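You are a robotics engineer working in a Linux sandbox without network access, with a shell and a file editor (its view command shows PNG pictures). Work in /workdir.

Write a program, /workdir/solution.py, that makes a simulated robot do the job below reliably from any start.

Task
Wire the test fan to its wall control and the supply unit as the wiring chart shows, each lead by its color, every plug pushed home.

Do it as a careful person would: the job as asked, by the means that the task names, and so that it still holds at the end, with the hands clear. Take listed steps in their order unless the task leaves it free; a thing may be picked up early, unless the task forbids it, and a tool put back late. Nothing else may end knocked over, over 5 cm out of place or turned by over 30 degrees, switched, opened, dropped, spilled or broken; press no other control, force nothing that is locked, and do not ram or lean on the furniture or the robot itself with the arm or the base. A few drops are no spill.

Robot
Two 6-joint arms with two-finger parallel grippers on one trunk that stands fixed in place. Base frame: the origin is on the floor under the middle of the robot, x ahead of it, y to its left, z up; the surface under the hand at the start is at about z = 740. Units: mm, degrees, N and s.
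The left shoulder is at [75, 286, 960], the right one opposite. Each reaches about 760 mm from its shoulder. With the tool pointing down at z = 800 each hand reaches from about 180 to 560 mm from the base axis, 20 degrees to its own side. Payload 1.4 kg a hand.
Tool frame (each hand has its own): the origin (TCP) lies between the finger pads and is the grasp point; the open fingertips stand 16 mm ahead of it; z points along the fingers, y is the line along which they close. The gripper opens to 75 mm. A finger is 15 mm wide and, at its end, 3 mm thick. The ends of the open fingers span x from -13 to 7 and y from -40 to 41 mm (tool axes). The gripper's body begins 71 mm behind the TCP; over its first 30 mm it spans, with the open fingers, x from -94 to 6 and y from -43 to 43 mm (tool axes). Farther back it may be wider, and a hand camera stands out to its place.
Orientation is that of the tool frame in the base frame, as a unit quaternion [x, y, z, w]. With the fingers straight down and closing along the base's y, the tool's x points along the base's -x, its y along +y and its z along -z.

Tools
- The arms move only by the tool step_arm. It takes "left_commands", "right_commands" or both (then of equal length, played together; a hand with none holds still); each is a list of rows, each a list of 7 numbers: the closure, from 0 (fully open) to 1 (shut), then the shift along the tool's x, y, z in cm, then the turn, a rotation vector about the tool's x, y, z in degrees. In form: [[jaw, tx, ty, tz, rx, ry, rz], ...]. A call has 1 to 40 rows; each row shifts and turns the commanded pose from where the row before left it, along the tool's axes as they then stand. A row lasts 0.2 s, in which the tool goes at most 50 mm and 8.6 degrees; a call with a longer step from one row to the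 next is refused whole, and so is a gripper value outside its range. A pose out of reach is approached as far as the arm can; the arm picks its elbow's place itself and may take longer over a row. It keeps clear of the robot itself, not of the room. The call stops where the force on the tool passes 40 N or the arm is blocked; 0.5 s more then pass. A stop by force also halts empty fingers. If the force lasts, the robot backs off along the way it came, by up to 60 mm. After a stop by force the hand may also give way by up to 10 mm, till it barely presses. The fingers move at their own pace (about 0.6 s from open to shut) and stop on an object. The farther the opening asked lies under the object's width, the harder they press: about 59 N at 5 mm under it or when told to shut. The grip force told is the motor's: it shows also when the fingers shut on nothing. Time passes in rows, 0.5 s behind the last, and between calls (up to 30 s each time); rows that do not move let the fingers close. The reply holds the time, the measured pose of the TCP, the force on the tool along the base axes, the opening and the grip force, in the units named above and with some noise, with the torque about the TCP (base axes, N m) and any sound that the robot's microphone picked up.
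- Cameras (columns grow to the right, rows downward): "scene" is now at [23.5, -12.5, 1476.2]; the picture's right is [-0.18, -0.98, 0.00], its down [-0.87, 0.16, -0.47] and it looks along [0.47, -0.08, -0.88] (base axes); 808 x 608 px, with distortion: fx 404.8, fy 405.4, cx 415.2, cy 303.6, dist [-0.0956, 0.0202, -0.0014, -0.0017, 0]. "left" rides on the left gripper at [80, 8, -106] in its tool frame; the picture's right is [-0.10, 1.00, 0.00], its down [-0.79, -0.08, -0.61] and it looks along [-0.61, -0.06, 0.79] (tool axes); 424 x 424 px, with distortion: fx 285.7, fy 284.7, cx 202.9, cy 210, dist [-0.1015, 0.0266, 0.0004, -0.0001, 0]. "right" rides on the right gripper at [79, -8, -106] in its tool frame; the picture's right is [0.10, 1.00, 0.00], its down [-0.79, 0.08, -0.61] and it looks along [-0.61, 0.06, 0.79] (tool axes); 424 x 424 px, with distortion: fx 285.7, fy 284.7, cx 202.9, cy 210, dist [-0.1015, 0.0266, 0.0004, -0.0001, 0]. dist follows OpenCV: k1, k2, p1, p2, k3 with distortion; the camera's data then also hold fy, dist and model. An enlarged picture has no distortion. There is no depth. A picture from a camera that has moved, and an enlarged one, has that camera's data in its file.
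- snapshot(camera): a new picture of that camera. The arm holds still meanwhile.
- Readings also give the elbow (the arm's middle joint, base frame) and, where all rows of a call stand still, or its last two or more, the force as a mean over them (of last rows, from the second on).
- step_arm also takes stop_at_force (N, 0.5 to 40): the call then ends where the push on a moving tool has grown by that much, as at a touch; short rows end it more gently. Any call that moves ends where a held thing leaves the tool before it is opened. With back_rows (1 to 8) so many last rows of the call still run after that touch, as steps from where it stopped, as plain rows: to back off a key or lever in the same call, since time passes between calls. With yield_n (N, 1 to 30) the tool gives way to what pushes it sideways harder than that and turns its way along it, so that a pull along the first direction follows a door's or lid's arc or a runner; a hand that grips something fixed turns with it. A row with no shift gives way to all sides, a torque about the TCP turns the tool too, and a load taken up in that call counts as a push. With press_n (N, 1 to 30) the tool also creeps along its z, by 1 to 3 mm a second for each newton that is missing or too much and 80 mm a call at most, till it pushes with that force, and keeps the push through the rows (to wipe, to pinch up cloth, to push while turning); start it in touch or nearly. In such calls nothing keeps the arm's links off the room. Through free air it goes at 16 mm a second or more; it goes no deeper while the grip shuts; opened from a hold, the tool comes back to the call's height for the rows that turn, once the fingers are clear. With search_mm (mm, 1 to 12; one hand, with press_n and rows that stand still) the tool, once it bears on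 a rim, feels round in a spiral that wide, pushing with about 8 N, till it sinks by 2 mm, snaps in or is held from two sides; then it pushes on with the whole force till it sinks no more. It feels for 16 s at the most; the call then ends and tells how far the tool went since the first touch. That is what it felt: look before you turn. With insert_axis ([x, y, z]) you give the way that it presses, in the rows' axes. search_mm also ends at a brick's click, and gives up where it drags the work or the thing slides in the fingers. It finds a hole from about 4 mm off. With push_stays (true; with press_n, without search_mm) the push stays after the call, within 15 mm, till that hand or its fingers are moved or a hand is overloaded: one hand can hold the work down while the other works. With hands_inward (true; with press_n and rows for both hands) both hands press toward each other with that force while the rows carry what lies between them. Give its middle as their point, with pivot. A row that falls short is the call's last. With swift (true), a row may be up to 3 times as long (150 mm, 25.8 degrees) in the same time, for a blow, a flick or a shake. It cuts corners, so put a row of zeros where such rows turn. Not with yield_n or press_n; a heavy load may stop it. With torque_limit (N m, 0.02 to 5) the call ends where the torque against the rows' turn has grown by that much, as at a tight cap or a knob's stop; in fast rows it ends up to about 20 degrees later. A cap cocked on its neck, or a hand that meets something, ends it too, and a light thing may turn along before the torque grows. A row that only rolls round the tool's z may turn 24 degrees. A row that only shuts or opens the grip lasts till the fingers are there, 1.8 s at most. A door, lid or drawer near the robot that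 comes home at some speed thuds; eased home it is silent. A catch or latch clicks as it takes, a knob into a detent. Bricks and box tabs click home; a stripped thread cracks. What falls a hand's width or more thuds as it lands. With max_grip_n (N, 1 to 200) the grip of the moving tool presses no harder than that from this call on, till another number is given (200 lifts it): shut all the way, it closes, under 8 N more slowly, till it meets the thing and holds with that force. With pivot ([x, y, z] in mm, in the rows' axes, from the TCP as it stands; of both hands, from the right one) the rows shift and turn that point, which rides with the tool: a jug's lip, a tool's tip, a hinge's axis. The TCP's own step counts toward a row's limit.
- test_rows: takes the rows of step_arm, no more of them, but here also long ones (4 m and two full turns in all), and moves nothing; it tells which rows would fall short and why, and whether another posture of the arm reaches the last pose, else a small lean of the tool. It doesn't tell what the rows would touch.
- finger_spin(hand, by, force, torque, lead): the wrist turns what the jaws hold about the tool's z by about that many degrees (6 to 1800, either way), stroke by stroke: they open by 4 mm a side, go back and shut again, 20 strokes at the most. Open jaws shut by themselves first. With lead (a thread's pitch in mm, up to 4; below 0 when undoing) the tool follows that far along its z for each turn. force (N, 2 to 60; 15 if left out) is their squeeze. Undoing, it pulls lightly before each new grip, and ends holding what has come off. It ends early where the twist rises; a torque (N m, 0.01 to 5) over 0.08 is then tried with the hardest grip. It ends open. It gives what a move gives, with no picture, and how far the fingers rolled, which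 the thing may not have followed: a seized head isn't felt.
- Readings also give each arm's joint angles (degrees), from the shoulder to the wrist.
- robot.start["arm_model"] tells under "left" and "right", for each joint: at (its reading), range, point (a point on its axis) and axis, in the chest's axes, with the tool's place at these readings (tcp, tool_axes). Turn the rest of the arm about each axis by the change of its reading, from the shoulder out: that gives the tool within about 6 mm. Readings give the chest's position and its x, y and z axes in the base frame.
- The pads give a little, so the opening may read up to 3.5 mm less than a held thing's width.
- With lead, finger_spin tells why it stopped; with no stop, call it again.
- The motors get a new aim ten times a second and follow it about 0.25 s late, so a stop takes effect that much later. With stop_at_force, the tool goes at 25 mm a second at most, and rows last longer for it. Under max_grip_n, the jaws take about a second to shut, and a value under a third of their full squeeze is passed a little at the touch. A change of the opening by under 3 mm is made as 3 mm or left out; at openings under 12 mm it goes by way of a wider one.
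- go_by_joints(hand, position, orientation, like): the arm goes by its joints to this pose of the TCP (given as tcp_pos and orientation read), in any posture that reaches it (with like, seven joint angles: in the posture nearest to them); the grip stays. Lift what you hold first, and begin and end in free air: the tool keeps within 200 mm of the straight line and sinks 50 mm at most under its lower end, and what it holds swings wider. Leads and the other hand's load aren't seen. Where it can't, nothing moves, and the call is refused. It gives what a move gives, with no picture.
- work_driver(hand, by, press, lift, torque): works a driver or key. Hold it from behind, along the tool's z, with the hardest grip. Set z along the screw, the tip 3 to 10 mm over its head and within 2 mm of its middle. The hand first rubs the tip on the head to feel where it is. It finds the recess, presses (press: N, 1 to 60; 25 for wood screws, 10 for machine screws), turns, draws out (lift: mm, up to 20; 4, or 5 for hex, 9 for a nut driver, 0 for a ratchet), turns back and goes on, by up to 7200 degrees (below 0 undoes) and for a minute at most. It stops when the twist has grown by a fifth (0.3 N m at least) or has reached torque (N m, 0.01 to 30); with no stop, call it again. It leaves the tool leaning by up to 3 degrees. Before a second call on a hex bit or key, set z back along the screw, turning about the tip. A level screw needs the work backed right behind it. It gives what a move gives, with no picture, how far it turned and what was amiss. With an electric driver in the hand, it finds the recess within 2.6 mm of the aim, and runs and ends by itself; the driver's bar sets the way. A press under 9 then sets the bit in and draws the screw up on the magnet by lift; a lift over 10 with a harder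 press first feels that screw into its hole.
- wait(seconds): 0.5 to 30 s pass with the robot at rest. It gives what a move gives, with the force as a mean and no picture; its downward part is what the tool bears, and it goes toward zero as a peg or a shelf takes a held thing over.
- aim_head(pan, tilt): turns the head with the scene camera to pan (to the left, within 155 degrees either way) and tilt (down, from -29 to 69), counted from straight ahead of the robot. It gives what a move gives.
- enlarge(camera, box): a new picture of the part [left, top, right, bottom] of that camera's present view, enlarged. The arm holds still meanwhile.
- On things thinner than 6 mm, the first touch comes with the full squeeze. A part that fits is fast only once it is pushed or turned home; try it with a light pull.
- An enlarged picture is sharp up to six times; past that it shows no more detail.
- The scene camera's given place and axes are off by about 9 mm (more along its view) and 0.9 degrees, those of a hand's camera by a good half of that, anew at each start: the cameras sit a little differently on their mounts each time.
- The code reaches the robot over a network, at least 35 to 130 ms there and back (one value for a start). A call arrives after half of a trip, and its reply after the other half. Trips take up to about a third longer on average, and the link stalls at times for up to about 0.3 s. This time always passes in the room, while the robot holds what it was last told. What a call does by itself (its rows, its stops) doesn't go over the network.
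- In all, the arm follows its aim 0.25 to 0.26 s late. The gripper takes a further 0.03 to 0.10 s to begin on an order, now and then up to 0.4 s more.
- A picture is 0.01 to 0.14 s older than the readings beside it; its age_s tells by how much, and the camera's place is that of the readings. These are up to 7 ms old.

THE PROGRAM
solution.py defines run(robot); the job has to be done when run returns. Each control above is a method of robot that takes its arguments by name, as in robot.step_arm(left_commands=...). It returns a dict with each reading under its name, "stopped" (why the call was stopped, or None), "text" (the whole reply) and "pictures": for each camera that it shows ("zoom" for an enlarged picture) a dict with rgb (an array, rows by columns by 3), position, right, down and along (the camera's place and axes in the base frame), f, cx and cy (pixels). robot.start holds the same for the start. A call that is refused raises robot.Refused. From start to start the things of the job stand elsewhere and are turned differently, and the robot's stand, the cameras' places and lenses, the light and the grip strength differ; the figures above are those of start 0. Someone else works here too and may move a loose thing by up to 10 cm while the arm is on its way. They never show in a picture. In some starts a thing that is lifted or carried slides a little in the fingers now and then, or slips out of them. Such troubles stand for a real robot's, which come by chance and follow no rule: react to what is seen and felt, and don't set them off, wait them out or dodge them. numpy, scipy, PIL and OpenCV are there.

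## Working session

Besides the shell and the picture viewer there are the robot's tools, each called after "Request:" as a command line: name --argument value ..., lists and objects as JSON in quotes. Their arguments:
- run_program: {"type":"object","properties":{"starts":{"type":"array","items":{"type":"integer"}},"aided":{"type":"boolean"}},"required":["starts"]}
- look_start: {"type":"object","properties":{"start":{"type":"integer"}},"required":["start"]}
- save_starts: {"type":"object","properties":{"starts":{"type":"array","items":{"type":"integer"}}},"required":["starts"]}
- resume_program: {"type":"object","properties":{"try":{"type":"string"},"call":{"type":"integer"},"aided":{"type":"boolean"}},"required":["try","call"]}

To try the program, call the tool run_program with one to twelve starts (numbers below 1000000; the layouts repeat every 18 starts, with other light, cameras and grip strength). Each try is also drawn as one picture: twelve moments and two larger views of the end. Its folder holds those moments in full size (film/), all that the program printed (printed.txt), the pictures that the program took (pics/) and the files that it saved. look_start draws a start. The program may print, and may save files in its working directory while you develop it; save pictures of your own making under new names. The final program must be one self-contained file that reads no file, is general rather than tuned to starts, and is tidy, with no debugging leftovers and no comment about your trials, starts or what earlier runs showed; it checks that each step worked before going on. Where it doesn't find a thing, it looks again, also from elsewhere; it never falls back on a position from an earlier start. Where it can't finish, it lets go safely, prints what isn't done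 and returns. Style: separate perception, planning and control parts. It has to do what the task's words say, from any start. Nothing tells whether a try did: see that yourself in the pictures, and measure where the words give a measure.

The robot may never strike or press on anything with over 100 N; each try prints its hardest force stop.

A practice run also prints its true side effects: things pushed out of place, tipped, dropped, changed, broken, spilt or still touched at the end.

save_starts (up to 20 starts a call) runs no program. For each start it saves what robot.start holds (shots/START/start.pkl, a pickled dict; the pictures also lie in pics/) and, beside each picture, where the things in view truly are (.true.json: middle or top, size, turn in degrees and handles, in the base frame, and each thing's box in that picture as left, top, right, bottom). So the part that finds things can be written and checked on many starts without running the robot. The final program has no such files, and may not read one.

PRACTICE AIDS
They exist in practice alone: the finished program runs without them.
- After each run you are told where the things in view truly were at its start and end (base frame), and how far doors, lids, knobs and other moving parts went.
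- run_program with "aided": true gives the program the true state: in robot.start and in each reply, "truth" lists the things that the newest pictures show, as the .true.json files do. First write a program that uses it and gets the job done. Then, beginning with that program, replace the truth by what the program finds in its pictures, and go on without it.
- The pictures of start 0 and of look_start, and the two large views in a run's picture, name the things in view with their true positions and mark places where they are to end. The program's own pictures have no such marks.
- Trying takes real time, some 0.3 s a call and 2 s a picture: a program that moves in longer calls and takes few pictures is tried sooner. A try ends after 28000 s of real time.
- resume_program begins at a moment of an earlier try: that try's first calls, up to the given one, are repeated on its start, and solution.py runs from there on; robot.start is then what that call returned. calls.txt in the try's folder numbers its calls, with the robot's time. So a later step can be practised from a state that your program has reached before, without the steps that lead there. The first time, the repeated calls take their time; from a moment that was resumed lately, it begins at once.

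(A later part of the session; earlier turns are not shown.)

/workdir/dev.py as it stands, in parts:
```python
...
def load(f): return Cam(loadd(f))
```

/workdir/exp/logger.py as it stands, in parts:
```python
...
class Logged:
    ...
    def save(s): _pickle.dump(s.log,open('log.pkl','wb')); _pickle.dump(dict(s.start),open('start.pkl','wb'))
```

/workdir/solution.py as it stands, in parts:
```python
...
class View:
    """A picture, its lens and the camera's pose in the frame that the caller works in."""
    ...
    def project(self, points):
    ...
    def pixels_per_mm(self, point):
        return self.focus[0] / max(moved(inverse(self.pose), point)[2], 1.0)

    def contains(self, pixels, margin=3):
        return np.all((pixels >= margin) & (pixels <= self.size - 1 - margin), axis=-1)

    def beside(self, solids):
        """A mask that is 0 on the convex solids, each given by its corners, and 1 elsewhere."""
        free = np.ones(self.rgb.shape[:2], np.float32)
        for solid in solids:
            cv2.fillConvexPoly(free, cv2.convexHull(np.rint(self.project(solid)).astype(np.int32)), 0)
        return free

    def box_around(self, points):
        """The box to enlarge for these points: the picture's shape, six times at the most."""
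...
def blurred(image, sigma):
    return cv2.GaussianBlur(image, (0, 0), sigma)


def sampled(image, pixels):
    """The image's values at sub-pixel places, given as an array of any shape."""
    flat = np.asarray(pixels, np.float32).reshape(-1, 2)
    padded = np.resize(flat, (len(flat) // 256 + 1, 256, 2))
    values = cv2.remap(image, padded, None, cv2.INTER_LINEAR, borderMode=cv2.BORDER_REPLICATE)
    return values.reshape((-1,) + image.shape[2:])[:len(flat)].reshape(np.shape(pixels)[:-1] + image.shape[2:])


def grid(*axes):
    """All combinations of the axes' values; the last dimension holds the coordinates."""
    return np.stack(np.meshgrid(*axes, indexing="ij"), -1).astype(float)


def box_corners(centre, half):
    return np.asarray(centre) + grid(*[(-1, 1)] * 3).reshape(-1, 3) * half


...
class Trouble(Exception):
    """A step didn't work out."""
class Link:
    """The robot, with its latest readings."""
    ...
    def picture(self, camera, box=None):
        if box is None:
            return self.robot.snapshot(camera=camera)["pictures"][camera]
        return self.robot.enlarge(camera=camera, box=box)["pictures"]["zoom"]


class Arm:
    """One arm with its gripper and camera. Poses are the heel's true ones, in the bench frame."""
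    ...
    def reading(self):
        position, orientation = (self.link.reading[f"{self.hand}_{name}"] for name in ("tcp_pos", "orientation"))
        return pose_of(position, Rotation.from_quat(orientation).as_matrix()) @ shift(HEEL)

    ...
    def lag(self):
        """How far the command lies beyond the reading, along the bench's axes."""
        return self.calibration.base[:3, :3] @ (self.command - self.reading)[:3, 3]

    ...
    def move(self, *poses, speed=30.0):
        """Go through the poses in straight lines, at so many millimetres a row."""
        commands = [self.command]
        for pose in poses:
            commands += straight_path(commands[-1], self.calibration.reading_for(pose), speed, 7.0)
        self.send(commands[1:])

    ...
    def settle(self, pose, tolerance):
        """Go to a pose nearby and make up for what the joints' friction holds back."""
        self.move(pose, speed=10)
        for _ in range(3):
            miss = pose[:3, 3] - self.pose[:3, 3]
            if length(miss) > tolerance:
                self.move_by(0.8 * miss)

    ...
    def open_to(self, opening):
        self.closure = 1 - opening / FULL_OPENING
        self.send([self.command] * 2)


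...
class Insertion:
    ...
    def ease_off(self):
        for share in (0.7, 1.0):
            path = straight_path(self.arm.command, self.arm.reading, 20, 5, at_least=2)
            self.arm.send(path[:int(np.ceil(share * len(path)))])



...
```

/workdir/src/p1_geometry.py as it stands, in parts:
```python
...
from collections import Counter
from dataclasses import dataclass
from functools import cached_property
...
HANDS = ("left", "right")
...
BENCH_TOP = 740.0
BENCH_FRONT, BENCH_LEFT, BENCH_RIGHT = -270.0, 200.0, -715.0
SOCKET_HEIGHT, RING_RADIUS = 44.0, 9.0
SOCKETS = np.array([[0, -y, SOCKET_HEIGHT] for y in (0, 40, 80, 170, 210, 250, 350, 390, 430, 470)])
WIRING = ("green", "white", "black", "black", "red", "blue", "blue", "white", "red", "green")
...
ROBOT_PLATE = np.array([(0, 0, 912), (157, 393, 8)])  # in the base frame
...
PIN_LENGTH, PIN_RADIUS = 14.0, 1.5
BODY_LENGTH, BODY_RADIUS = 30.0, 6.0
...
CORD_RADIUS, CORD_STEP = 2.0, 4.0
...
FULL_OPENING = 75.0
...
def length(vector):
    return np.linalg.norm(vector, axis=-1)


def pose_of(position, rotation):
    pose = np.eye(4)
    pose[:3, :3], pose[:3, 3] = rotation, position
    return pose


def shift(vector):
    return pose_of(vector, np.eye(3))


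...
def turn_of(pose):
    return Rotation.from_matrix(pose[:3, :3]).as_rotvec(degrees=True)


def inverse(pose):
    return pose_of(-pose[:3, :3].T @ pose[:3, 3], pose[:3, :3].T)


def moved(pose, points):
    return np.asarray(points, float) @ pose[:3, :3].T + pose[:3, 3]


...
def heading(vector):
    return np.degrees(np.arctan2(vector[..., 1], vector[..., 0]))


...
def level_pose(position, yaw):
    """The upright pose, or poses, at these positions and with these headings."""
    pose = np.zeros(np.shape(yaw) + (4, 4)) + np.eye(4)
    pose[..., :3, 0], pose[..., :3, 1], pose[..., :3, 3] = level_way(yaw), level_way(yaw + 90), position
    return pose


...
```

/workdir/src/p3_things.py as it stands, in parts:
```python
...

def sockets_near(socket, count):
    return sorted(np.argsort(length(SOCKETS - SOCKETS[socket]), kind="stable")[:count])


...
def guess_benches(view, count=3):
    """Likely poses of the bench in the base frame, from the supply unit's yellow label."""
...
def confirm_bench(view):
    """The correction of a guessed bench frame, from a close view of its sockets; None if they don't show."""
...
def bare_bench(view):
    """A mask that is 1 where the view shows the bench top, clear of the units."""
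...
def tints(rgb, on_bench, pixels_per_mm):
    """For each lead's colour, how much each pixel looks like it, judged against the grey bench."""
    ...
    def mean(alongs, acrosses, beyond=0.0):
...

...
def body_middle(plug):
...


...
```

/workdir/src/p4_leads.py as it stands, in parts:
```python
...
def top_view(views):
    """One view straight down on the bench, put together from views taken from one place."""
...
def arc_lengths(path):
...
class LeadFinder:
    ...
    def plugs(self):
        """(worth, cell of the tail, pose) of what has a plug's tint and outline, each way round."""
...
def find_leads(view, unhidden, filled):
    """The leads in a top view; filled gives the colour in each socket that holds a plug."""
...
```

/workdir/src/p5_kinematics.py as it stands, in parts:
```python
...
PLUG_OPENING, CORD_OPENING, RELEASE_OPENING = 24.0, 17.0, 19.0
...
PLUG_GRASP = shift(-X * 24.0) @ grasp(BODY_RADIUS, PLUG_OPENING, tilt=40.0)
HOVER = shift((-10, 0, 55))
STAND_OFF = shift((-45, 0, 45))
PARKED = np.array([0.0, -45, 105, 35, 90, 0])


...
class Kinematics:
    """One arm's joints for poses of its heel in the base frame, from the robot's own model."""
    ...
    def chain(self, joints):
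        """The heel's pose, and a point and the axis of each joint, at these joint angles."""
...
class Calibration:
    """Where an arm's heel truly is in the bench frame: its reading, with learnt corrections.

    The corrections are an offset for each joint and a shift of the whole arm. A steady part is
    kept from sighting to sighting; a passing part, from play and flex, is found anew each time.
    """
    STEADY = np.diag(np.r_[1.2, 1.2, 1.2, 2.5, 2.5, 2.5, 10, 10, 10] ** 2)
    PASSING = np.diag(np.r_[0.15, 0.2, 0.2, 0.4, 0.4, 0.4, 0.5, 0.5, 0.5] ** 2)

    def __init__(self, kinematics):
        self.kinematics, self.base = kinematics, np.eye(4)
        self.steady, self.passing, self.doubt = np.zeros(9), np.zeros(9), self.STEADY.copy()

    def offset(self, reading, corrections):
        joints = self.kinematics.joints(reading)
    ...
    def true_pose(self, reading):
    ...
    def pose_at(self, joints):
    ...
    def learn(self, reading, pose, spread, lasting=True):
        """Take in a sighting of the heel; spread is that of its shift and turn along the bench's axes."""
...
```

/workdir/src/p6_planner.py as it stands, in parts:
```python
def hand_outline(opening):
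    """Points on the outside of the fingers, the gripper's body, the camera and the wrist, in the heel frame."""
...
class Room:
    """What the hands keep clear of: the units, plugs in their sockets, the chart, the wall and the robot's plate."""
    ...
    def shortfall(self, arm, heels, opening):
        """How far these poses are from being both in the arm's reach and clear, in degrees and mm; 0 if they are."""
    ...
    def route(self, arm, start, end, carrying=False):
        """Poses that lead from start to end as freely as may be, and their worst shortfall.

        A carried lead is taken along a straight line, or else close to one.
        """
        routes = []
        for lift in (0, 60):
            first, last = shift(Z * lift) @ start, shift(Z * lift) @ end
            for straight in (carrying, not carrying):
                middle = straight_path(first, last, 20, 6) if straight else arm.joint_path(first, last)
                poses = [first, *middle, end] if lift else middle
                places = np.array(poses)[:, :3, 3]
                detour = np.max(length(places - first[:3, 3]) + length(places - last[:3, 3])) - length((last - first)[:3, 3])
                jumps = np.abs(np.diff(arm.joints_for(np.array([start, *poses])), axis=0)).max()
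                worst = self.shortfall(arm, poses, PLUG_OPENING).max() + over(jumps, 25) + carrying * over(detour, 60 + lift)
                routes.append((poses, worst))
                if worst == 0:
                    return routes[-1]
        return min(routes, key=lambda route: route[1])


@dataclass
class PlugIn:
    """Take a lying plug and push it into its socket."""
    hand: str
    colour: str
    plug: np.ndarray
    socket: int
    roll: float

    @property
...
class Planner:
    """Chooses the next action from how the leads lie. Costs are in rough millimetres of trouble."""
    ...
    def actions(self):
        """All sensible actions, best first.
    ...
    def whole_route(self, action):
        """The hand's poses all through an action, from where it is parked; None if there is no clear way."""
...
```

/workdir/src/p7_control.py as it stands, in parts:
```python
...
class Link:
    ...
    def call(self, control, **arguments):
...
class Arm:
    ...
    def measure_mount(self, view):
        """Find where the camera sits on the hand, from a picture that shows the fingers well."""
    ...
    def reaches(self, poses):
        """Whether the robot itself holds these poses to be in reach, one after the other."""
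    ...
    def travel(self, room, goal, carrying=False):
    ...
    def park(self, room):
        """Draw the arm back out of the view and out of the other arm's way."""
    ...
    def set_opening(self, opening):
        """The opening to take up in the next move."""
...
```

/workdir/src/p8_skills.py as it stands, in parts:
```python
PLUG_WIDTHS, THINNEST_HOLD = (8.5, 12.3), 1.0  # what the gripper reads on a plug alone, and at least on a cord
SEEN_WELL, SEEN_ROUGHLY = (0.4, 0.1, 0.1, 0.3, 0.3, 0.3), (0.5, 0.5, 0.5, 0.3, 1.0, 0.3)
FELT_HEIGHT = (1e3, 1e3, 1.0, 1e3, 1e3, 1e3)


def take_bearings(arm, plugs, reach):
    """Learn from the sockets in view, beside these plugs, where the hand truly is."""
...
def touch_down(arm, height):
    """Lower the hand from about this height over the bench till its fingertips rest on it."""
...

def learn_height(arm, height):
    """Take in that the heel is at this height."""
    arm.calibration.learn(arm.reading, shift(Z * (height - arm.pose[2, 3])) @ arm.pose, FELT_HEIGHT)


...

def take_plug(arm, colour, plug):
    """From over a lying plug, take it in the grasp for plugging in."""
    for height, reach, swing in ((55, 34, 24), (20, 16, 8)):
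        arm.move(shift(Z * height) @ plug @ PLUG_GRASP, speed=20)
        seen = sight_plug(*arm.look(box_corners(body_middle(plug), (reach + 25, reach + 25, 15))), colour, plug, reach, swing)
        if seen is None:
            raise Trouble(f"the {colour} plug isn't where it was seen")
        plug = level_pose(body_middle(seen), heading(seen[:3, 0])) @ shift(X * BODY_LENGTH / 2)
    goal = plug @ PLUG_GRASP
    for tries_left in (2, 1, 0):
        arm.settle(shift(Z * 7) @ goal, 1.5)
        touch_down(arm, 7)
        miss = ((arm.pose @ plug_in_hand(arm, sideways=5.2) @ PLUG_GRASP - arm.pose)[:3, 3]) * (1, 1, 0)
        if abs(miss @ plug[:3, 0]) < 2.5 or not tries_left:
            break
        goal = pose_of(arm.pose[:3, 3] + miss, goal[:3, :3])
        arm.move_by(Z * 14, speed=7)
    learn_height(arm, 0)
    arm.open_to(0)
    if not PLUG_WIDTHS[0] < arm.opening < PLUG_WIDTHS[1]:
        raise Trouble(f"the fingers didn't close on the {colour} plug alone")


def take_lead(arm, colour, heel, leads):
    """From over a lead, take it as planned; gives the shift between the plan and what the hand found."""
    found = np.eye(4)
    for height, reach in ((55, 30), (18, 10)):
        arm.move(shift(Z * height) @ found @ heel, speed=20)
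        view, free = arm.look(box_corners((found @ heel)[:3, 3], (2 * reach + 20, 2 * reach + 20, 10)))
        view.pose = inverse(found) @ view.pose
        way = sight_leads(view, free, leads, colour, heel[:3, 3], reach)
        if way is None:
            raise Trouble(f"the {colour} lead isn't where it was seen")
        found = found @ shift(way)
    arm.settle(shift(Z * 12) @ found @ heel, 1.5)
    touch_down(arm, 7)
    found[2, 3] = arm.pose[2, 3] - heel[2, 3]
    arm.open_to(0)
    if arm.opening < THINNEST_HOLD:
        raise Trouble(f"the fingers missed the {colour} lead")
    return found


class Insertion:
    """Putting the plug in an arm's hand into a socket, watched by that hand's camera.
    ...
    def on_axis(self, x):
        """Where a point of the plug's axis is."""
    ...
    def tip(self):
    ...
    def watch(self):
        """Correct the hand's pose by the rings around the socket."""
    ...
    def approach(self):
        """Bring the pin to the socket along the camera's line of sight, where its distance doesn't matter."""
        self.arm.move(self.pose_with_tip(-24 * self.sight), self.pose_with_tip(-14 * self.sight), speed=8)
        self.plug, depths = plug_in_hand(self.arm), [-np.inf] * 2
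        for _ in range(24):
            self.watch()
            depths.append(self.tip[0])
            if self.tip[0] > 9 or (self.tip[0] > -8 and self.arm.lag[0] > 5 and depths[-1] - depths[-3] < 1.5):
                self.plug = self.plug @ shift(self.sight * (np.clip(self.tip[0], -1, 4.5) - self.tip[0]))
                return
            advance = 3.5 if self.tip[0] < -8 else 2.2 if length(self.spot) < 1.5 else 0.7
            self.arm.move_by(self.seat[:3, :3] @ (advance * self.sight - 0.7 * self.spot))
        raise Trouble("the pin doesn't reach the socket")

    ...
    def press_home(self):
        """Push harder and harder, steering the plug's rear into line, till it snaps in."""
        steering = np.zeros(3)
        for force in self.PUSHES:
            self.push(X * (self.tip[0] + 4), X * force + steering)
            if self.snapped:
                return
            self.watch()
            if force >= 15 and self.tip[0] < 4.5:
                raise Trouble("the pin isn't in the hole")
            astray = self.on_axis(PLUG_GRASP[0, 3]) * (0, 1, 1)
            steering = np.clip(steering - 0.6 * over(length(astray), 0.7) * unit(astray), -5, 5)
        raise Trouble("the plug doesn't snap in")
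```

```bash
cd /workdir && python3 - <<'E'
import re
def sub(f,a,b):
    s=open(f).read(); assert s.count(a)==1,(f,a,s.count(a)); open(f,'w').write(s.replace(a,b))
sub('src/p8_skills.py','if self.tip[0] > 9 or','if self.tip[0] > 14 or')
sub('src/p3_things.py','''def sockets_near(socket, count):
    return sorted(np.argsort(length(SOCKETS - SOCKETS[socket]), kind="stable")[:count])
''','''def sockets_around(socket):
    return np.flatnonzero(length(SOCKETS - SOCKETS[socket]) < 105)
''')
sub('src/p8_skills.py','''FELT_HEIGHT = (1e3, 1e3, 1.0, 1e3, 1e3, 1e3)
''','''AT_PLUG, AT_CORD = (4, 4, 1, 1e3, 1e3, 1e3), (12, 12, 1.5, 1e3, 1e3, 1e3)
''')
sub('src/p8_skills.py','''def learn_height(arm, height):
    """Take in that the heel is at this height."""
    arm.calibration.learn(arm.reading, shift(Z * (height - arm.pose[2, 3])) @ arm.pose, FELT_HEIGHT)
''','''def learn_place(arm, heel, spread):
    """Take in that the hand has got to the place of this planned pose."""
    arm.calibration.learn(arm.reading, pose_of(heel[:3, 3], arm.pose[:3, :3]), spread)
''')
sub('src/p8_skills.py','''def take_plug(arm, colour, plug):
    """From over a lying plug, take it in the grasp for plugging in."""
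''','''def take_plug(arm, colour, mapped):
    """From over a lying plug, take it in the grasp for plugging in."""
    plug = mapped
''')
sub('src/p8_skills.py','''    learn_height(arm, 0)
    arm.open_to(0)
    if not PLUG_WIDTHS[0] < arm.opening < PLUG_WIDTHS[1]:
        raise Trouble(f"the fingers didn't close on the {colour} plug alone")
''','''    arm.open_to(0)
    if not PLUG_WIDTHS[0] < arm.opening < PLUG_WIDTHS[1]:
        raise Trouble(f"the fingers didn't close on the {colour} plug alone")
    learn_place(arm, mapped @ PLUG_GRASP, AT_PLUG)
''')
sub('src/p8_skills.py','''    found[2, 3] = arm.pose[2, 3] - heel[2, 3]
''','')
sub('src/p8_skills.py','''lead")
    return found
''','''lead")
    learn_place(arm, heel, AT_CORD)
    return shift((arm.pose - heel)[:3, 3])


def lay_down(arm, room, heel):
    """Carry what the hand holds to the bench, till the fingertips rest on it at this pose."""
    arm.travel(room, HOVER @ heel, carrying=True)
    arm.move(shift(Z * 14) @ heel, speed=14)
    touch_down(arm, 7)
''')
s=open('src/p4_leads.py').read()
s+='''def sight_leads(view, free, leads, colour, spot, reach):
    """By what way the leads around a spot lie off their mapped places, as a hand camera sees them.

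    None if the lead of this colour isn't there.
    """
    shades = tints(view.rgb, (free * bare_bench(view)) > 0.5, view.pixels_per_mm(spot))
    span = np.linspace(-reach, reach, 41)
    ways, covers = grid(span, span, [0]).reshape(-1, 3), {}
    for lead in leads:
        weights = np.exp(-0.5 * (length(lead.marks - spot) / (reach + 5)) ** 2)
        pixels = view.project(lead.marks + ways[:, None])
        shows = view.contains(pixels) * sampled(free, pixels)
        shade = blurred(shades[lead.colour], 1.2 * view.pixels_per_mm(spot))
        covers[lead.colour] = (shows * (sampled(shade, pixels) - 0.3)) @ weights * CORD_STEP / (2.5 * (reach + 5))
    best = np.argmax(covers[colour] + sum(covers.values()) - 0.2 * (length(ways) / reach) ** 2)
    return ways[best] if covers[colour][best] > 0.05 else None


'''
open('src/p4_leads.py','w').write(s)
sub('src/p5_kinematics.py','2.5, 2.5, 2.5, 10, 10, 10]','2.5, 2.5, 2.5, 11, 10, 4]')
sub('src/p5_kinematics.py','''STAND_OFF = shift((-45, 0, 45))
''','''STAND_OFF = shift((-45, 0, 45))
OFF_PLUG = inverse(PLUG_GRASP) @ shift((-12, 0, 18)) @ PLUG_GRASP  # in the heel frame
''')
sub('src/p6_planner.py','''        return min(routes, key=lambda route: route[1])
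''','''        return min(routes, key=lambda route: route[1])

    def outlooks(self, arm):
        """Poses from which the arm's camera sees the sockets, spread over its reach; the first sees the most."""
        places = grid([0], np.arange(-10, -461, -25), [SOCKET_HEIGHT]).reshape(-1, 3)
        views = []
        for yaw, wanted_y in ((0, -210), (-25, 0), (25, -470)):
            poses = level_pose(places, np.full(len(places), yaw)) @ shift((-65 - abs(yaw) / 2, 0, 70)) @ PLUG_GRASP
            poses = poses[self.shortfall(arm, poses, FULL_OPENING) == 0]
            views += sorted(poses, key=lambda pose: abs(pose[1, 3] - wanted_y))[:1]
        return views
''')
E
cat > src/p9_job.py <<'E'
# ======================================================================================
# Job
# ======================================================================================

class Job:
    """Looks at the bench, does the best next action, and so on till every plug is home."""
    MOST_ACTIONS = 60

    def __init__(self, robot):
        self.link = Link(robot)
        self.arms = {hand: Arm(self.link, hand) for hand in HANDS}
        self.scene, self.base = None, np.eye(4)
        self.leads, self.gaps, self.tried, self.oriented = [], {}, Counter(), set()

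    @property
    def room(self):
        return Room(self.base, self.gaps)

    @property
    def undone(self):
        return [socket for socket in range(len(SOCKETS)) if self.gaps.get(socket) != 0]

    def plugs_beside(self, socket=None):
        return [shift(SOCKETS[other] - X * gap) for other, gap in self.gaps.items() if other != socket]

    def close_up(self, centre, half):
        return View(self.link.picture("scene", self.scene.box_around(box_corners(centre, half))), self.scene.pose)

    def find_bench(self):
        for aim in (None, (0, 55), (-45, 55), (45, 55), (0, 35)):
            if aim:
                self.link.call("aim_head", pan=aim[0], tilt=aim[1])
            self.scene = View(self.link.picture("scene"))
            for guess in guess_benches(self.scene):
                self.scene.pose = inverse(guess) @ self.scene.given_pose
                correction = confirm_bench(self.close_up(SOCKETS.mean(0), (30, 300, 60)))
                if correction is not None:
                    self.scene.pose = correction @ self.scene.pose
                    bench = guess @ inverse(correction)
                    self.base = inverse(level_pose((*bench[:2, 3], BENCH_TOP), heading(bench[:3, 0])))
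                    for arm in self.arms.values():
                        arm.calibration.base = self.base
                    return
        raise Trouble("the units with their sockets don't show anywhere")

    def survey(self):
        """See, with both arms parked, how the plugs sit and the leads lie."""
        if self.gaps:
            for centre in SOCKETS[[1, 4, 7]]:
                self.close_up(centre - X * 20, (40, 100, 10))
        view = top_view([self.close_up((-100, y, 0), (200, 175, 1)) for y in (70, -250, -570)])
        hands = [moved(arm.pose, hand_outline(FULL_OPENING)) for arm in self.arms.values()]
        plate = moved(self.scene.pose @ inverse(self.scene.given_pose), box_corners(*ROBOT_PLATE))
        self.leads = find_leads(view, view.beside([plate, *hands]), {socket: WIRING[socket] for socket in self.gaps})

    def next_action(self):
        """The best action whose whole route the robot holds to be in reach; None if there is none."""
        calibrations = {hand: arm.calibration for hand, arm in self.arms.items()}
        planner = Planner(self.room, calibrations, WIRING, self.leads, self.gaps, self.tried)
        for action in islice(planner.actions(), 60):
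            route = planner.whole_route(action)
            if route is not None and self.arms[action.hand].reaches(route):
                return action
        return None

    def orient(self, arm):
        """Let an arm learn from several views of the sockets how its readings are off."""
        arm.set_opening(FULL_OPENING)
        for pose in self.room.outlooks(arm.calibration):
            if arm.reaches(self.room.route(arm.calibration, arm.pose, pose)[0]):
                arm.travel(self.room, pose)
                if not arm.mount_known:
                    arm.measure_mount(View(self.link.picture(arm.hand)))
                with suppress(Trouble):
                    take_bearings(arm, self.plugs_beside(), 19 if arm.hand in self.oriented else 35)
                    self.oriented.add(arm.hand)
        if arm.hand not in self.oriented:
            raise Trouble(f"the {arm.hand} hand's camera finds the sockets from nowhere")

    def relay(self, arm, action):
        arm.set_opening(action.opening)
        arm.travel(self.room, HOVER @ action.taken)
        try:
            found = take_lead(arm, action.colour, action.taken, self.leads)
            arm.move(shift(Z * 35) @ arm.pose, speed=12)
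            lay_down(arm, self.room, found @ action.laid)
        finally:
            arm.open_to(action.opening)

    def plug_in(self, arm, action):
        (above, _), (before, _) = action.stations
        others = self.plugs_beside(action.socket)
        arm.set_opening(PLUG_OPENING)
        arm.travel(self.room, above)
        take_plug(arm, action.colour, action.plug)
        arm.move(HOVER @ arm.pose, speed=14)
        arm.travel(self.room, before, carrying=True)
        take_bearings(arm, [*others, arm.pose @ inverse(PLUG_GRASP)], 16)
        insertion = Insertion(arm, action.socket, action.roll, others)
        for _ in range(3):
            if insertion.attempt(insertion.approach, insertion.feel_for_hole, insertion.press_home):
                return self.leave_plug(arm, action, insertion)
        raise Trouble(f"the {action.colour} plug doesn't go into its socket")

    def push_home(self, arm, action):
        (before, home), = action.stations
        held, others = shift(-X * action.gap) @ home, self.plugs_beside(action.socket)
        arm.set_opening(RELEASE_OPENING)
        arm.travel(self.room, before)
        take_bearings(arm, self.plugs_beside(), 16)
        arm.settle(held @ OFF_PLUG, 1.5)
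        take_bearings(arm, self.plugs_beside(), 8)
        arm.settle(held, 1.0)
        arm.open_to(0)
        insertion = Insertion(arm, action.socket, action.roll, others)
        if not insertion.attempt(insertion.watch, insertion.press_home):
            del self.gaps[action.socket]
            raise Trouble(f"the {action.colour} plug came out of its socket")
        self.leave_plug(arm, action, insertion)

    def leave_plug(self, arm, action, insertion):
        self.gaps[action.socket] = 0 if insertion.snapped else max(1.0, PIN_LENGTH - insertion.tip[0])
        self.tried[action.hand, action.socket, np.sign(action.roll)] += not insertion.snapped
        arm.open_to(RELEASE_OPENING)
        arm.move(arm.pose @ OFF_PLUG, speed=7)

    def withdraw(self, arm):
        """Lay down what the hand still holds, and park the arm."""
        for _ in range(3):
            try:
                if arm.closure == 1:
                    try:
                        if arm.opening > THINNEST_HOLD and arm.pose[2, 3] > 20:
                            arm.move(shift((-25, 0, 15)) @ arm.pose, speed=10)
                            spot = np.clip(arm.pose[:3, 3], (BENCH_FRONT + 100, -550, BODY_RADIUS), (-90, 100, BODY_RADIUS))
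                            lay_down(arm, self.room, level_pose(spot, heading(arm.pose[:3, 2])) @ PLUG_GRASP)
                    finally:
                        arm.open_to(RELEASE_OPENING)
                if arm.pose[2, 3] < 150:
                    arm.move((STAND_OFF if arm.pose[2, 3] > 20 else HOVER) @ arm.pose, speed=15)
                return arm.park(self.room)
            except Trouble as trouble:
                print(f"While withdrawing: {trouble}.")
        raise Trouble(f"the {arm.hand} arm can't be drawn back")

    def do(self, action):
        arm = self.arms[action.hand]
        self.tried[type(action), action.colour if isinstance(action, Relay) else action.socket] += 1
        try:
            {PlugIn: self.plug_in, PushHome: self.push_home, Relay: self.relay}[type(action)](arm, action)
        except Trouble as trouble:
            print(f"With the {action.colour} lead: {trouble}.")
        finally:
            self.withdraw(arm)

    def work(self):
        for arm in reversed(self.arms.values()):
            arm.move(arm.kinematics.chain(PARKED)[0])
        self.find_bench()
        for arm in self.arms.values():
            with suppress(Trouble):
                self.orient(arm)
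            self.withdraw(arm)
        for _ in range(self.MOST_ACTIONS):
            self.survey()
            if not self.undone:
                return
            action = self.next_action()
            if action is None:
                raise Trouble("no way shows to get at the remaining plugs")
            self.do(action)


def run(robot):
    job = Job(robot)
    try:
        job.work()
    except Trouble as trouble:
        print(f"Giving up: {trouble}.")
    for socket in job.undone:
        print(f"Not done: no {WIRING[socket]} plug is home in socket {socket + 1} from the left.")
    if not job.undone:
        print("All ten plugs are home.")
E
python3 - <<'E'
def sub(f,a,b):
    s=open(f).read(); assert s.count(a)==1,(f,a,s.count(a)); open(f,'w').write(s.replace(a,b))
sub('/workdir/src/p1_geometry.py','from dataclasses','from contextlib import suppress\nfrom dataclasses')
sub('/workdir/src/p8_skills.py','''        raise Trouble("the plug doesn't snap in")
''','''        raise Trouble("the plug doesn't snap in")

    def attempt(self, *steps):
        """Go through these steps and ease off; tells whether the socket now holds the plug."""
        try:
            for step in steps:
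                step()
        except Trouble as trouble:
            print(f"At socket {self.socket + 1}: {trouble}.")
        self.arm.ease_off()
        if not self.snapped:
            self.watch()
        return self.snapped or self.tip[0] > self.SURELY_IN
''')
sub('/workdir/src/p9_job.py','for hand, arm in self.arms.items()}','for hand, arm in self.arms.items() if hand in self.oriented}')
E
cat > exp/hooks.py <<'E'

# ---- dev hooks (not part of the final program)
def _describe(a):
    n=type(a).__name__
    if n=='Relay': return '%s %s %s at %s op %d lean %s by %s yaw %.0f'%(n,a.hand,a.colour,a.taken[:2,3].round(),a.opening,np.degrees(np.arcsin(a.taken[2,:2])).round(),(a.laid-a.taken)[:2,3].round(),turn_of(a.laid@inverse(a.taken))[2])
    return '%s %s %s ->%d roll %d'%(n,a.hand,a.colour,a.socket,a.roll)+(' from %s %.0f'%(a.plug[:2,3].round(),heading(a.plug[:3,0])) if n=='PlugIn' else ' gap %.1f'%a.gap)
_L=[None]
def _n():
    L=_L[0]; return len(L.log) if isinstance(L,Logged) else L.i
def _wrap(owner,name,after=None,before=None):
    f=owner[name] if isinstance(owner,dict) else getattr(owner,name)
    def g(*a,**k):
        if before: before(*a,**k)
        r=f(*a,**k)
        if after: after(r,*a,**k)
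        return r
    owner.__setitem__(name,g) if isinstance(owner,dict) else setattr(owner,name,g)
_wrap(Job,'do',before=lambda j,a:print('== %d t%.0f'%(_n(),j.link.reading['clock']),_describe(a)),after=lambda r,j,a:isinstance(_L[0],Logged) and _L[0].save())
_wrap(Job,'survey',after=lambda r,j:print('-- %d survey'%_n(),' '.join('%s:%d%s'%(l.colour,arc_lengths(l.cord)[-1],''.join('S' if l.sockets[e] is not None else 'p' if l.plugs[e] is not None else '?' for e in(0,1))) for l in j.leads),{k:round(float(g),1) for k,g in j.gaps.items() if g}))
_wrap(Job,'leave_plug',before=lambda j,arm,a,i:print('   LEFT',a.socket,'snapped' if i.snapped else 'NOT snapped %.1f'%i.tip[0]))
def _lb(c,reading,pose,spread,lasting=True):
    if lasting: e=c.true_pose(reading); print('   %d learn'%_n(),spread[0],(pose-e)[:3,3].round(1),turn_of(pose@inverse(e)).round(1))
_wrap(Calibration,'learn',before=_lb)
_wrap(Insertion,'watch',after=lambda r,s:print('    %d d %.1f'%(_n(),s.tip[0]),s.spot[1:].round(1),'rear',s.on_axis(-24)[1:].round(1),'lag %.0f'%s.arm.lag[0]))
_wrap(Insertion,'push',after=lambda r,s,tip,force:print('     F',force.round(1),'SNAP' if s.snapped else ''))
_wrap(globals(),'plug_in_hand',after=lambda r,*a,**k:print('   %d in hand'%_n(),(PLUG_GRASP@r)[:3,3].round(1),turn_of(PLUG_GRASP@r).round(1)))
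_wrap(globals(),'sight_plug',after=lambda r,v,f,c,e,*a:print('   %d sight'%_n(),None if r is None else ((body_middle(r)-body_middle(e)).round(1),turn_of(r@inverse(e)).round(0))))
_wrap(globals(),'sight_leads',after=lambda r,*a:print('   %d sight_leads'%_n(),r))
_wrap(globals(),'touch_down',after=lambda r,arm,h:print('   %d touch z %.1f lag %.1f'%(_n(),arm.pose[2,3],arm.lag[2])))
_wrap(Arm,'open_to',after=lambda r,arm,o:o==0 and print('   width',arm.opening))
_run=run
def run(robot):
    L=_L[0]=robot if type(robot).__name__=='Replay' else Logged(robot)
    try: _run(L)
    except Exception: _tb.print_exc()
    if L is not robot: L.save(); print(' \n'*3000)
E
cat > mk.sh <<'E'
#!/bin/sh
# mk.sh [final]: build solution.py
cd /workdir; if [ "$1" = final ]; then cat src/p*.py > solution.py; else cat src/p*.py exp/logger.py exp/hooks.py $1 > solution.py; fi; python3 -m py_compile solution.py; python3 -m pyflakes solution.py 2>/dev/null
E
chmod +x mk.sh; cat > exp/short.py <<'E'
Job.MOST_ACTIONS=4
E
./mk.sh exp/short.py; cat >> dev2.py <<'E'

def sub(f,a,b):
    f=glob.glob('/workdir/src/'+f+'*')[0]; s=open(f).read(); assert s.count(a)==1,(f,a,s.count(a)); open(f,'w').write(s.replace(a,b))
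E
cat > ed.py <<'E'
import glob
def sub(f,a,b):
    f=glob.glob('/workdir/src/'+f+'*')[0]; s=open(f).read(); assert s.count(a)==1,(f,a,s.count(a)); open(f,'w').write(s.replace(a,b))
E
python3 - <<'E'
exec(open('/workdir/dev2.py').read())
st=pickle.load(open('/workdir/shots/0/start.pkl','rb'))
for h in HANDS: print(Kinematics(st,h).chain(PARKED)[0])
E=pickle.load(open('/workdir/exp/ends013.pkl','rb'))
for n in (0,4,9):
    b,Ls=E[n]; ib=inverse(b); b=inverse(level_pose((*ib[:2,3],740),heading(ib[:3,0])))
    for h in HANDS:
        c=Calibration(Kinematics(st,h)); c.base=b; r=Room(b,[]); o=r.outlooks(c); p=[c.pose_at(PARKED),*o,c.pose_at(PARKED)]
        print(n,h,[x[:3,3].round() for x in o],[round(r.route(c,a,b_)[1]) for a,b_ in zip(p,p[1:])])
E
```

```text
[[  -0.09    0.      1.    326.5 ]
 [   0.      1.     -0.    299.94]
 [  -1.      0.     -0.09 1248.9 ]
 [   0.      0.      0.      1.  ]]
[[  -0.09   -0.      1.    326.49]
 [  -0.      1.      0.   -299.98]
 [  -1.     -0.     -0.09 1249.  ]
 [   0.      0.      0.      1.  ]]
0 left [array([ -89., -210.,  108.]), array([-92.,   8., 108.]), array([ -92., -228.,  108.])] [0, 0, 0, 0]
0 right [array([ -89., -210.,  108.]), array([-92., -42., 108.]), array([ -92., -478.,  108.])] [0, 0, 0, 0]
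4 left [] [0]
4 right [array([ -89., -210.,  108.]), array([-92., -92., 108.]), array([ -92., -378.,  108.])] [0, 0, 0, 0]
9 left [array([ -89., -210.,  108.]), array([-92.,   8., 108.]), array([ -92., -203.,  108.])] [0, 0, 0, 0]
9 right [array([ -89., -210.,  108.]), array([-92., -67., 108.]), array([ -92., -478.,  108.])] [0, 0, 0, 0]
```

Request:
run_program --starts '[0,5,7,10,14,9]' --aided true

```text
start 0: the program ran to its end; ended at 209 s after 177 calls; force stops 0; side effects: none; picture: runs/014_start0/film.png
truly, at the start (base frame, mm): green test lead middle [273.0, -79.0, 742.0]; green lead plug middle [279.0, 252.0, 746.0], turned -179.0 degrees; green lead plug middle [270.0, -410.0, 746.0], turned -176.0 degrees; white test lead middle [352.0, -181.0, 742.0]; white lead plug middle [319.0, 108.0, 746.0], turned -6.0 degrees; white lead plug middle [390.0, -470.0, 746.0], turned -171.0 degrees; red test lead middle [342.0, -12.0, 743.0]; red lead plug middle [344.0, 226.0, 746.0], turned 2.0 degrees; red lead plug middle [280.0, -238.0, 746.0], turned 149.0 degrees; black test lead middle [402.0, -228.0, 743.0]; black lead plug middle [395.0, -28.0, 746.0], turned -16.0 degrees; black lead plug middle [426.0, -427.0, 746.0], turned -1.0 degrees; blue test lead middle [412.0, -52.0, 744.0]; blue lead plug middle [434.0, 142.0, 746.0], turned -174.0 degrees; blue lead plug middle [311.0, -217.0, 746.0], turned -29.0 degrees
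truly, at the end (base frame, mm): green test lead middle [265.0, -79.0, 742.0]; green lead plug middle [279.0, 251.0, 746.0], turned -177.0 degrees; green lead plug middle [263.0, -405.0, 746.0], turned 10.0 degrees; white test lead middle [352.0, -181.0, 742.0]; white lead plug middle [319.0, 108.0, 746.0], turned -11.0 degrees; white lead plug middle [390.0, -470.0, 746.0], turned -164.0 degrees; red test lead middle [342.0, -12.0, 743.0]; red lead plug middle [344.0, 226.0, 746.0], turned 2.0 degrees; red lead plug middle [280.0, -239.0, 746.0], turned 149.0 degrees; black test lead middle [380.0, -71.0, 754.0]; black lead plug middle [483.0, 55.0, 785.0], turned 127.0 degrees; black lead plug middle [385.0, -262.0, 746.0], turned 15.0 degrees; blue test lead middle [393.0, -250.0, 746.0]; blue lead plug middle [408.0, -70.0, 746.0], turned 18.0 degrees; blue lead plug middle [257.0, -328.0, 746.0], turned 69.0 degrees

start 5: the program ran to its end; ended at 201 s after 143 calls; force stops 0; side effects: none; picture: runs/014_start5/film.png
truly, at the start (base frame, mm): green test lead middle [413.0, 7.0, 742.0]; green lead plug middle [399.0, 334.0, 746.0], turned -179.0 degrees; green lead plug middle [438.0, -321.0, 746.0], turned -177.0 degrees; white test lead middle [367.0, 9.0, 742.0]; white lead plug middle [364.0, 300.0, 746.0], turned -160.0 degrees; white lead plug middle [371.0, -282.0, 746.0], turned -177.0 degrees; red test lead middle [422.0, 73.0, 746.0]; red lead plug middle [464.0, 311.0, 746.0], turned -7.0 degrees; red lead plug middle [393.0, -166.0, 746.0], turned 178.0 degrees; black test lead middle [473.0, -99.0, 743.0]; black lead plug middle [398.0, 87.0, 746.0], turned 78.0 degrees; black lead plug middle [530.0, -292.0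, 746.0], turned 11.0 degrees; blue test lead middle [510.0, 118.0, 743.0]; blue lead plug middle [496.0, 319.0, 746.0], turned -169.0 degrees; blue lead plug middle [523.0, -82.0, 746.0], turned -2.0 degrees
truly, at the end (base frame, mm): green test lead middle [413.0, 7.0, 742.0]; green lead plug middle [408.0, 334.0, 746.0], turned 174.0 degrees; green lead plug middle [438.0, -321.0, 746.0], turned -171.0 degrees; white test lead middle [359.0, -43.0, 742.0]; white lead plug middle [365.0, 248.0, 746.0], turned -155.0 degrees; white lead plug middle [370.0, -332.0, 746.0], turned -165.0 degrees; red test lead middle [422.0, 73.0, 745.0]; red lead plug middle [440.0, 312.0, 746.0], turned -178.0 degrees; red lead plug middle [397.0, -166.0, 746.0], turned 170.0 degrees; black test lead middle [455.0, -148.0, 744.0]; black lead plug middle [405.0, 47.0, 747.0], turned 128.0 degrees; black lead plug middle [506.0, -342.0, 746.0], turned 4.0 degrees; blue test lead middle [414.0, 225.0, 746.0]; blue lead plug middle [358.0, 418.0, 746.0], turned -168.0 degrees; blue lead plug middle [493.0, 42.0, 746.0], turned 30.0 degrees

start 7: the program ran to its end; ended at 192 s after 148 calls; force stops 0; side effects: none; picture: runs/014_start7/film.png
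truly, at the start (base frame, mm): green test lead middle [335.0, -98.0, 742.0]; green lead plug middle [272.0, 224.0, 746.0], turned -167.0 degrees; green lead plug middle [406.0, -420.0, 746.0], turned -164.0 degrees; white test lead middle [359.0, -73.0, 743.0]; white lead plug middle [386.0, 214.0, 746.0], turned 173.0 degrees; white lead plug middle [311.0, -357.0, 746.0], turned -10.0 degrees; red test lead middle [333.0, 3.0, 744.0]; red lead plug middle [306.0, 239.0, 746.0], turned 15.0 degrees; red lead plug middle [353.0, -234.0, 746.0], turned -180.0 degrees; black test lead middle [402.0, -124.0, 746.0]; black lead plug middle [443.0, 70.0, 746.0], turned 175.0 degrees; black lead plug middle [308.0, -299.0, 746.0], turned -34.0 degrees; blue test lead middle [433.0, -99.0, 745.0]; blue lead plug middle [413.0, 101.0, 746.0], turned 4.0 degrees; blue lead plug middle [458.0, -299.0, 746.0], turned -172.0 degrees
truly, at the end (base frame, mm): green test lead middle [335.0, -98.0, 742.0]; green lead plug middle [272.0, 225.0, 746.0], turned -166.0 degrees; green lead plug middle [406.0, -420.0, 746.0], turned -164.0 degrees; white test lead middle [359.0, -73.0, 743.0]; white lead plug middle [387.0, 215.0, 746.0], turned 174.0 degrees; white lead plug middle [312.0, -357.0, 746.0], turned -10.0 degrees; red test lead middle [333.0, 2.0, 744.0]; red lead plug middle [306.0, 239.0, 746.0], turned 14.0 degrees; red lead plug middle [353.0, -234.0, 746.0], turned -177.0 degrees; black test lead middle [368.0, 0.0, 774.0]; black lead plug middle [469.0, -4.0, 747.0], turned -71.0 degrees; black lead plug middle [483.0, 15.0, 785.0], turned 89.0 degrees; blue test lead middle [423.0, -99.0, 745.0]; blue lead plug middle [410.0, 101.0, 746.0], turned -179.0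 degrees; blue lead plug middle [451.0, -298.0, 746.0], turned 12.0 degrees

start 10: the program ran to its end; ended at 194 s after 145 calls; force stops 0; side effects: none; picture: runs/014_start10/film.png
truly, at the start (base frame, mm): green test lead middle [355.0, 46.0, 742.0]; green lead plug middle [382.0, 376.0, 746.0], turned 177.0 degrees; green lead plug middle [328.0, -284.0, 746.0], turned -177.0 degrees; white test lead middle [404.0, -109.0, 743.0]; white lead plug middle [351.0, 175.0, 746.0], turned -180.0 degrees; white lead plug middle [452.0, -394.0, 746.0], turned 3.0 degrees; red test lead middle [432.0, 9.0, 743.0]; red lead plug middle [439.0, 248.0, 746.0], turned -12.0 degrees; red lead plug middle [385.0, -223.0, 746.0], turned 159.0 degrees; black test lead middle [497.0, -72.0, 743.0]; black lead plug middle [515.0, 128.0, 746.0], turned -10.0 degrees; black lead plug middle [480.0, -272.0, 746.0], turned -10.0 degrees; blue test lead middle [490.0, 96.0, 743.0]; blue lead plug middle [521.0, 295.0, 746.0], turned 179.0 degrees; blue lead plug middle [457.0, -102.0, 746.0], turned -16.0 degrees
truly, at the end (base frame, mm): green test lead middle [355.0, 46.0, 742.0]; green lead plug middle [382.0, 376.0, 746.0], turned 178.0 degrees; green lead plug middle [325.0, -284.0, 746.0], turned -12.0 degrees; white test lead middle [405.0, -109.0, 743.0]; white lead plug middle [351.0, 175.0, 746.0], turned 179.0 degrees; white lead plug middle [453.0, -394.0, 746.0], turned -2.0 degrees; red test lead middle [432.0, 9.0, 743.0]; red lead plug middle [439.0, 248.0, 746.0], turned -112.0 degrees; red lead plug middle [384.0, -223.0, 746.0], turned 161.0 degrees; black test lead middle [346.0, -491.0, 599.0]; black lead plug middle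 [348.0, -426.0, 747.0], turned 4.0 degrees; black lead plug middle [346.0, -491.0, 399.0], turned 149.0 degrees; blue test lead middle [474.0, 95.0, 743.0]; blue lead plug middle [493.0, 294.0, 746.0], turned -179.0 degrees; blue lead plug middle [457.0, -105.0, 746.0], turned -172.0 degrees

start 14: the program ran to its end; ended at 3 s after 1 calls; force stops 0; side effects: none; picture: runs/014_start14/film.png
truly, at the start (base frame, mm): green test lead middle [332.0, 56.0, 742.0]; green lead plug middle [326.0, 387.0, 746.0], turned -173.0 degrees; green lead plug middle [341.0, -274.0, 746.0], turned 177.0 degrees; white test lead middle [359.0, 39.0, 744.0]; white lead plug middle [424.0, 322.0, 746.0], turned 175.0 degrees; white lead plug middle [300.0, -242.0, 746.0], turned -1.0 degrees; red test lead middle [300.0, 79.0, 743.0]; red lead plug middle [295.0, 319.0, 746.0], turned -80.0 degrees; red lead plug middle [291.0, -162.0, 746.0], turned -164.0 degrees; black test lead middle [398.0, 3.0, 743.0]; black lead plug middle [350.0, 197.0, 746.0], turned 6.0 degrees; black lead plug middle [430.0, -195.0, 746.0], turned 3.0 degrees; blue test lead middle [395.0, 15.0, 744.0]; blue lead plug middle [427.0, 212.0, 746.0], turned 177.0 degrees; blue lead plug middle [352.0, -182.0, 746.0], turned -8.0 degrees; wiring chart middle [638.0, 44.0, 873.0], turned -94.0 degrees
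truly, at the end (base frame, mm): green test lead middle [332.0, 56.0, 742.0]; green lead plug middle [326.0, 387.0, 746.0], turned -173.0 degrees; green lead plug middle [341.0, -274.0, 746.0], turned 177.0 degrees; white test lead middle [359.0, 39.0, 744.0]; white lead plug middle [424.0, 322.0, 746.0], turned 175.0 degrees; white lead plug middle [300.0, -242.0, 746.0], turned -1.0 degrees; red test lead middle [300.0, 79.0, 743.0]; red lead plug middle [295.0, 319.0, 746.0], turned -80.0 degrees; red lead plug middle [291.0, -162.0, 746.0], turned -164.0 degrees; black test lead middle [398.0, 3.0, 743.0]; black lead plug middle [350.0, 197.0, 746.0], turned 6.0 degrees; black lead plug middle [430.0, -195.0, 746.0], turned 3.0 degrees; blue test lead middle [395.0, 15.0, 744.0]; blue lead plug middle [427.0, 212.0, 746.0], turned 177.0 degrees; blue lead plug middle [352.0, -182.0, 746.0], turned -8.0 degrees; wiring chart middle [638.0, 44.0, 873.0], turned -94.0 degrees

start 9: the program ran to its end; ended at 205 s after 140 calls; force stops 0; side effects: none; picture: runs/014_start9/film.png
truly, at the start (base frame, mm): green test lead middle [371.0, -153.0, 743.0]; green lead plug middle [438.0, 161.0, 746.0], turned 7.0 degrees; green lead plug middle [330.0, -475.0, 746.0], turned -179.0 degrees; white test lead middle [389.0, -99.0, 742.0]; white lead plug middle [371.0, 190.0, 746.0], turned -163.0 degrees; white lead plug middle [409.0, -388.0, 746.0], turned -174.0 degrees; red test lead middle [511.0, 16.0, 743.0]; red lead plug middle [474.0, 254.0, 746.0], turned 7.0 degrees; red lead plug middle [536.0, -224.0, 746.0], turned -173.0 degrees; black test lead middle [494.0, -220.0, 743.0]; black lead plug middle [449.0, -24.0, 746.0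], turned -163.0 degrees; black lead plug middle [539.0, -416.0, 746.0], turned 9.0 degrees; blue test lead middle [487.0, -153.0, 746.0]; blue lead plug middle [384.0, 8.0, 747.0], turned -139.0 degrees; blue lead plug middle [513.0, -347.0, 746.0], turned 6.0 degrees
truly, at the end (base frame, mm): green test lead middle [371.0, -153.0, 743.0]; green lead plug middle [437.0, 161.0, 746.0], turned 5.0 degrees; green lead plug middle [329.0, -475.0, 746.0], turned -176.0 degrees; white test lead middle [389.0, -99.0, 742.0]; white lead plug middle [371.0, 190.0, 746.0], turned -153.0 degrees; white lead plug middle [409.0, -388.0, 746.0], turned -173.0 degrees; red test lead middle [483.0, -127.0, 747.0]; red lead plug middle [472.0, 15.0, 747.0], turned 101.0 degrees; red lead plug middle [537.0, -341.0, 746.0], turned -2.0 degrees; black test lead middle [455.0, -240.0, 744.0]; black lead plug middle [442.0, -40.0, 746.0], turned -169.0 degrees; black lead plug middle [464.0, -440.0, 746.0], turned 6.0 degrees; blue test lead middle [445.0, -160.0, 744.0]; blue lead plug middle [380.0, 27.0, 746.0], turned 47.0 degrees; blue lead plug middle [474.0, -358.0, 746.0], turned -175.0 degrees
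```

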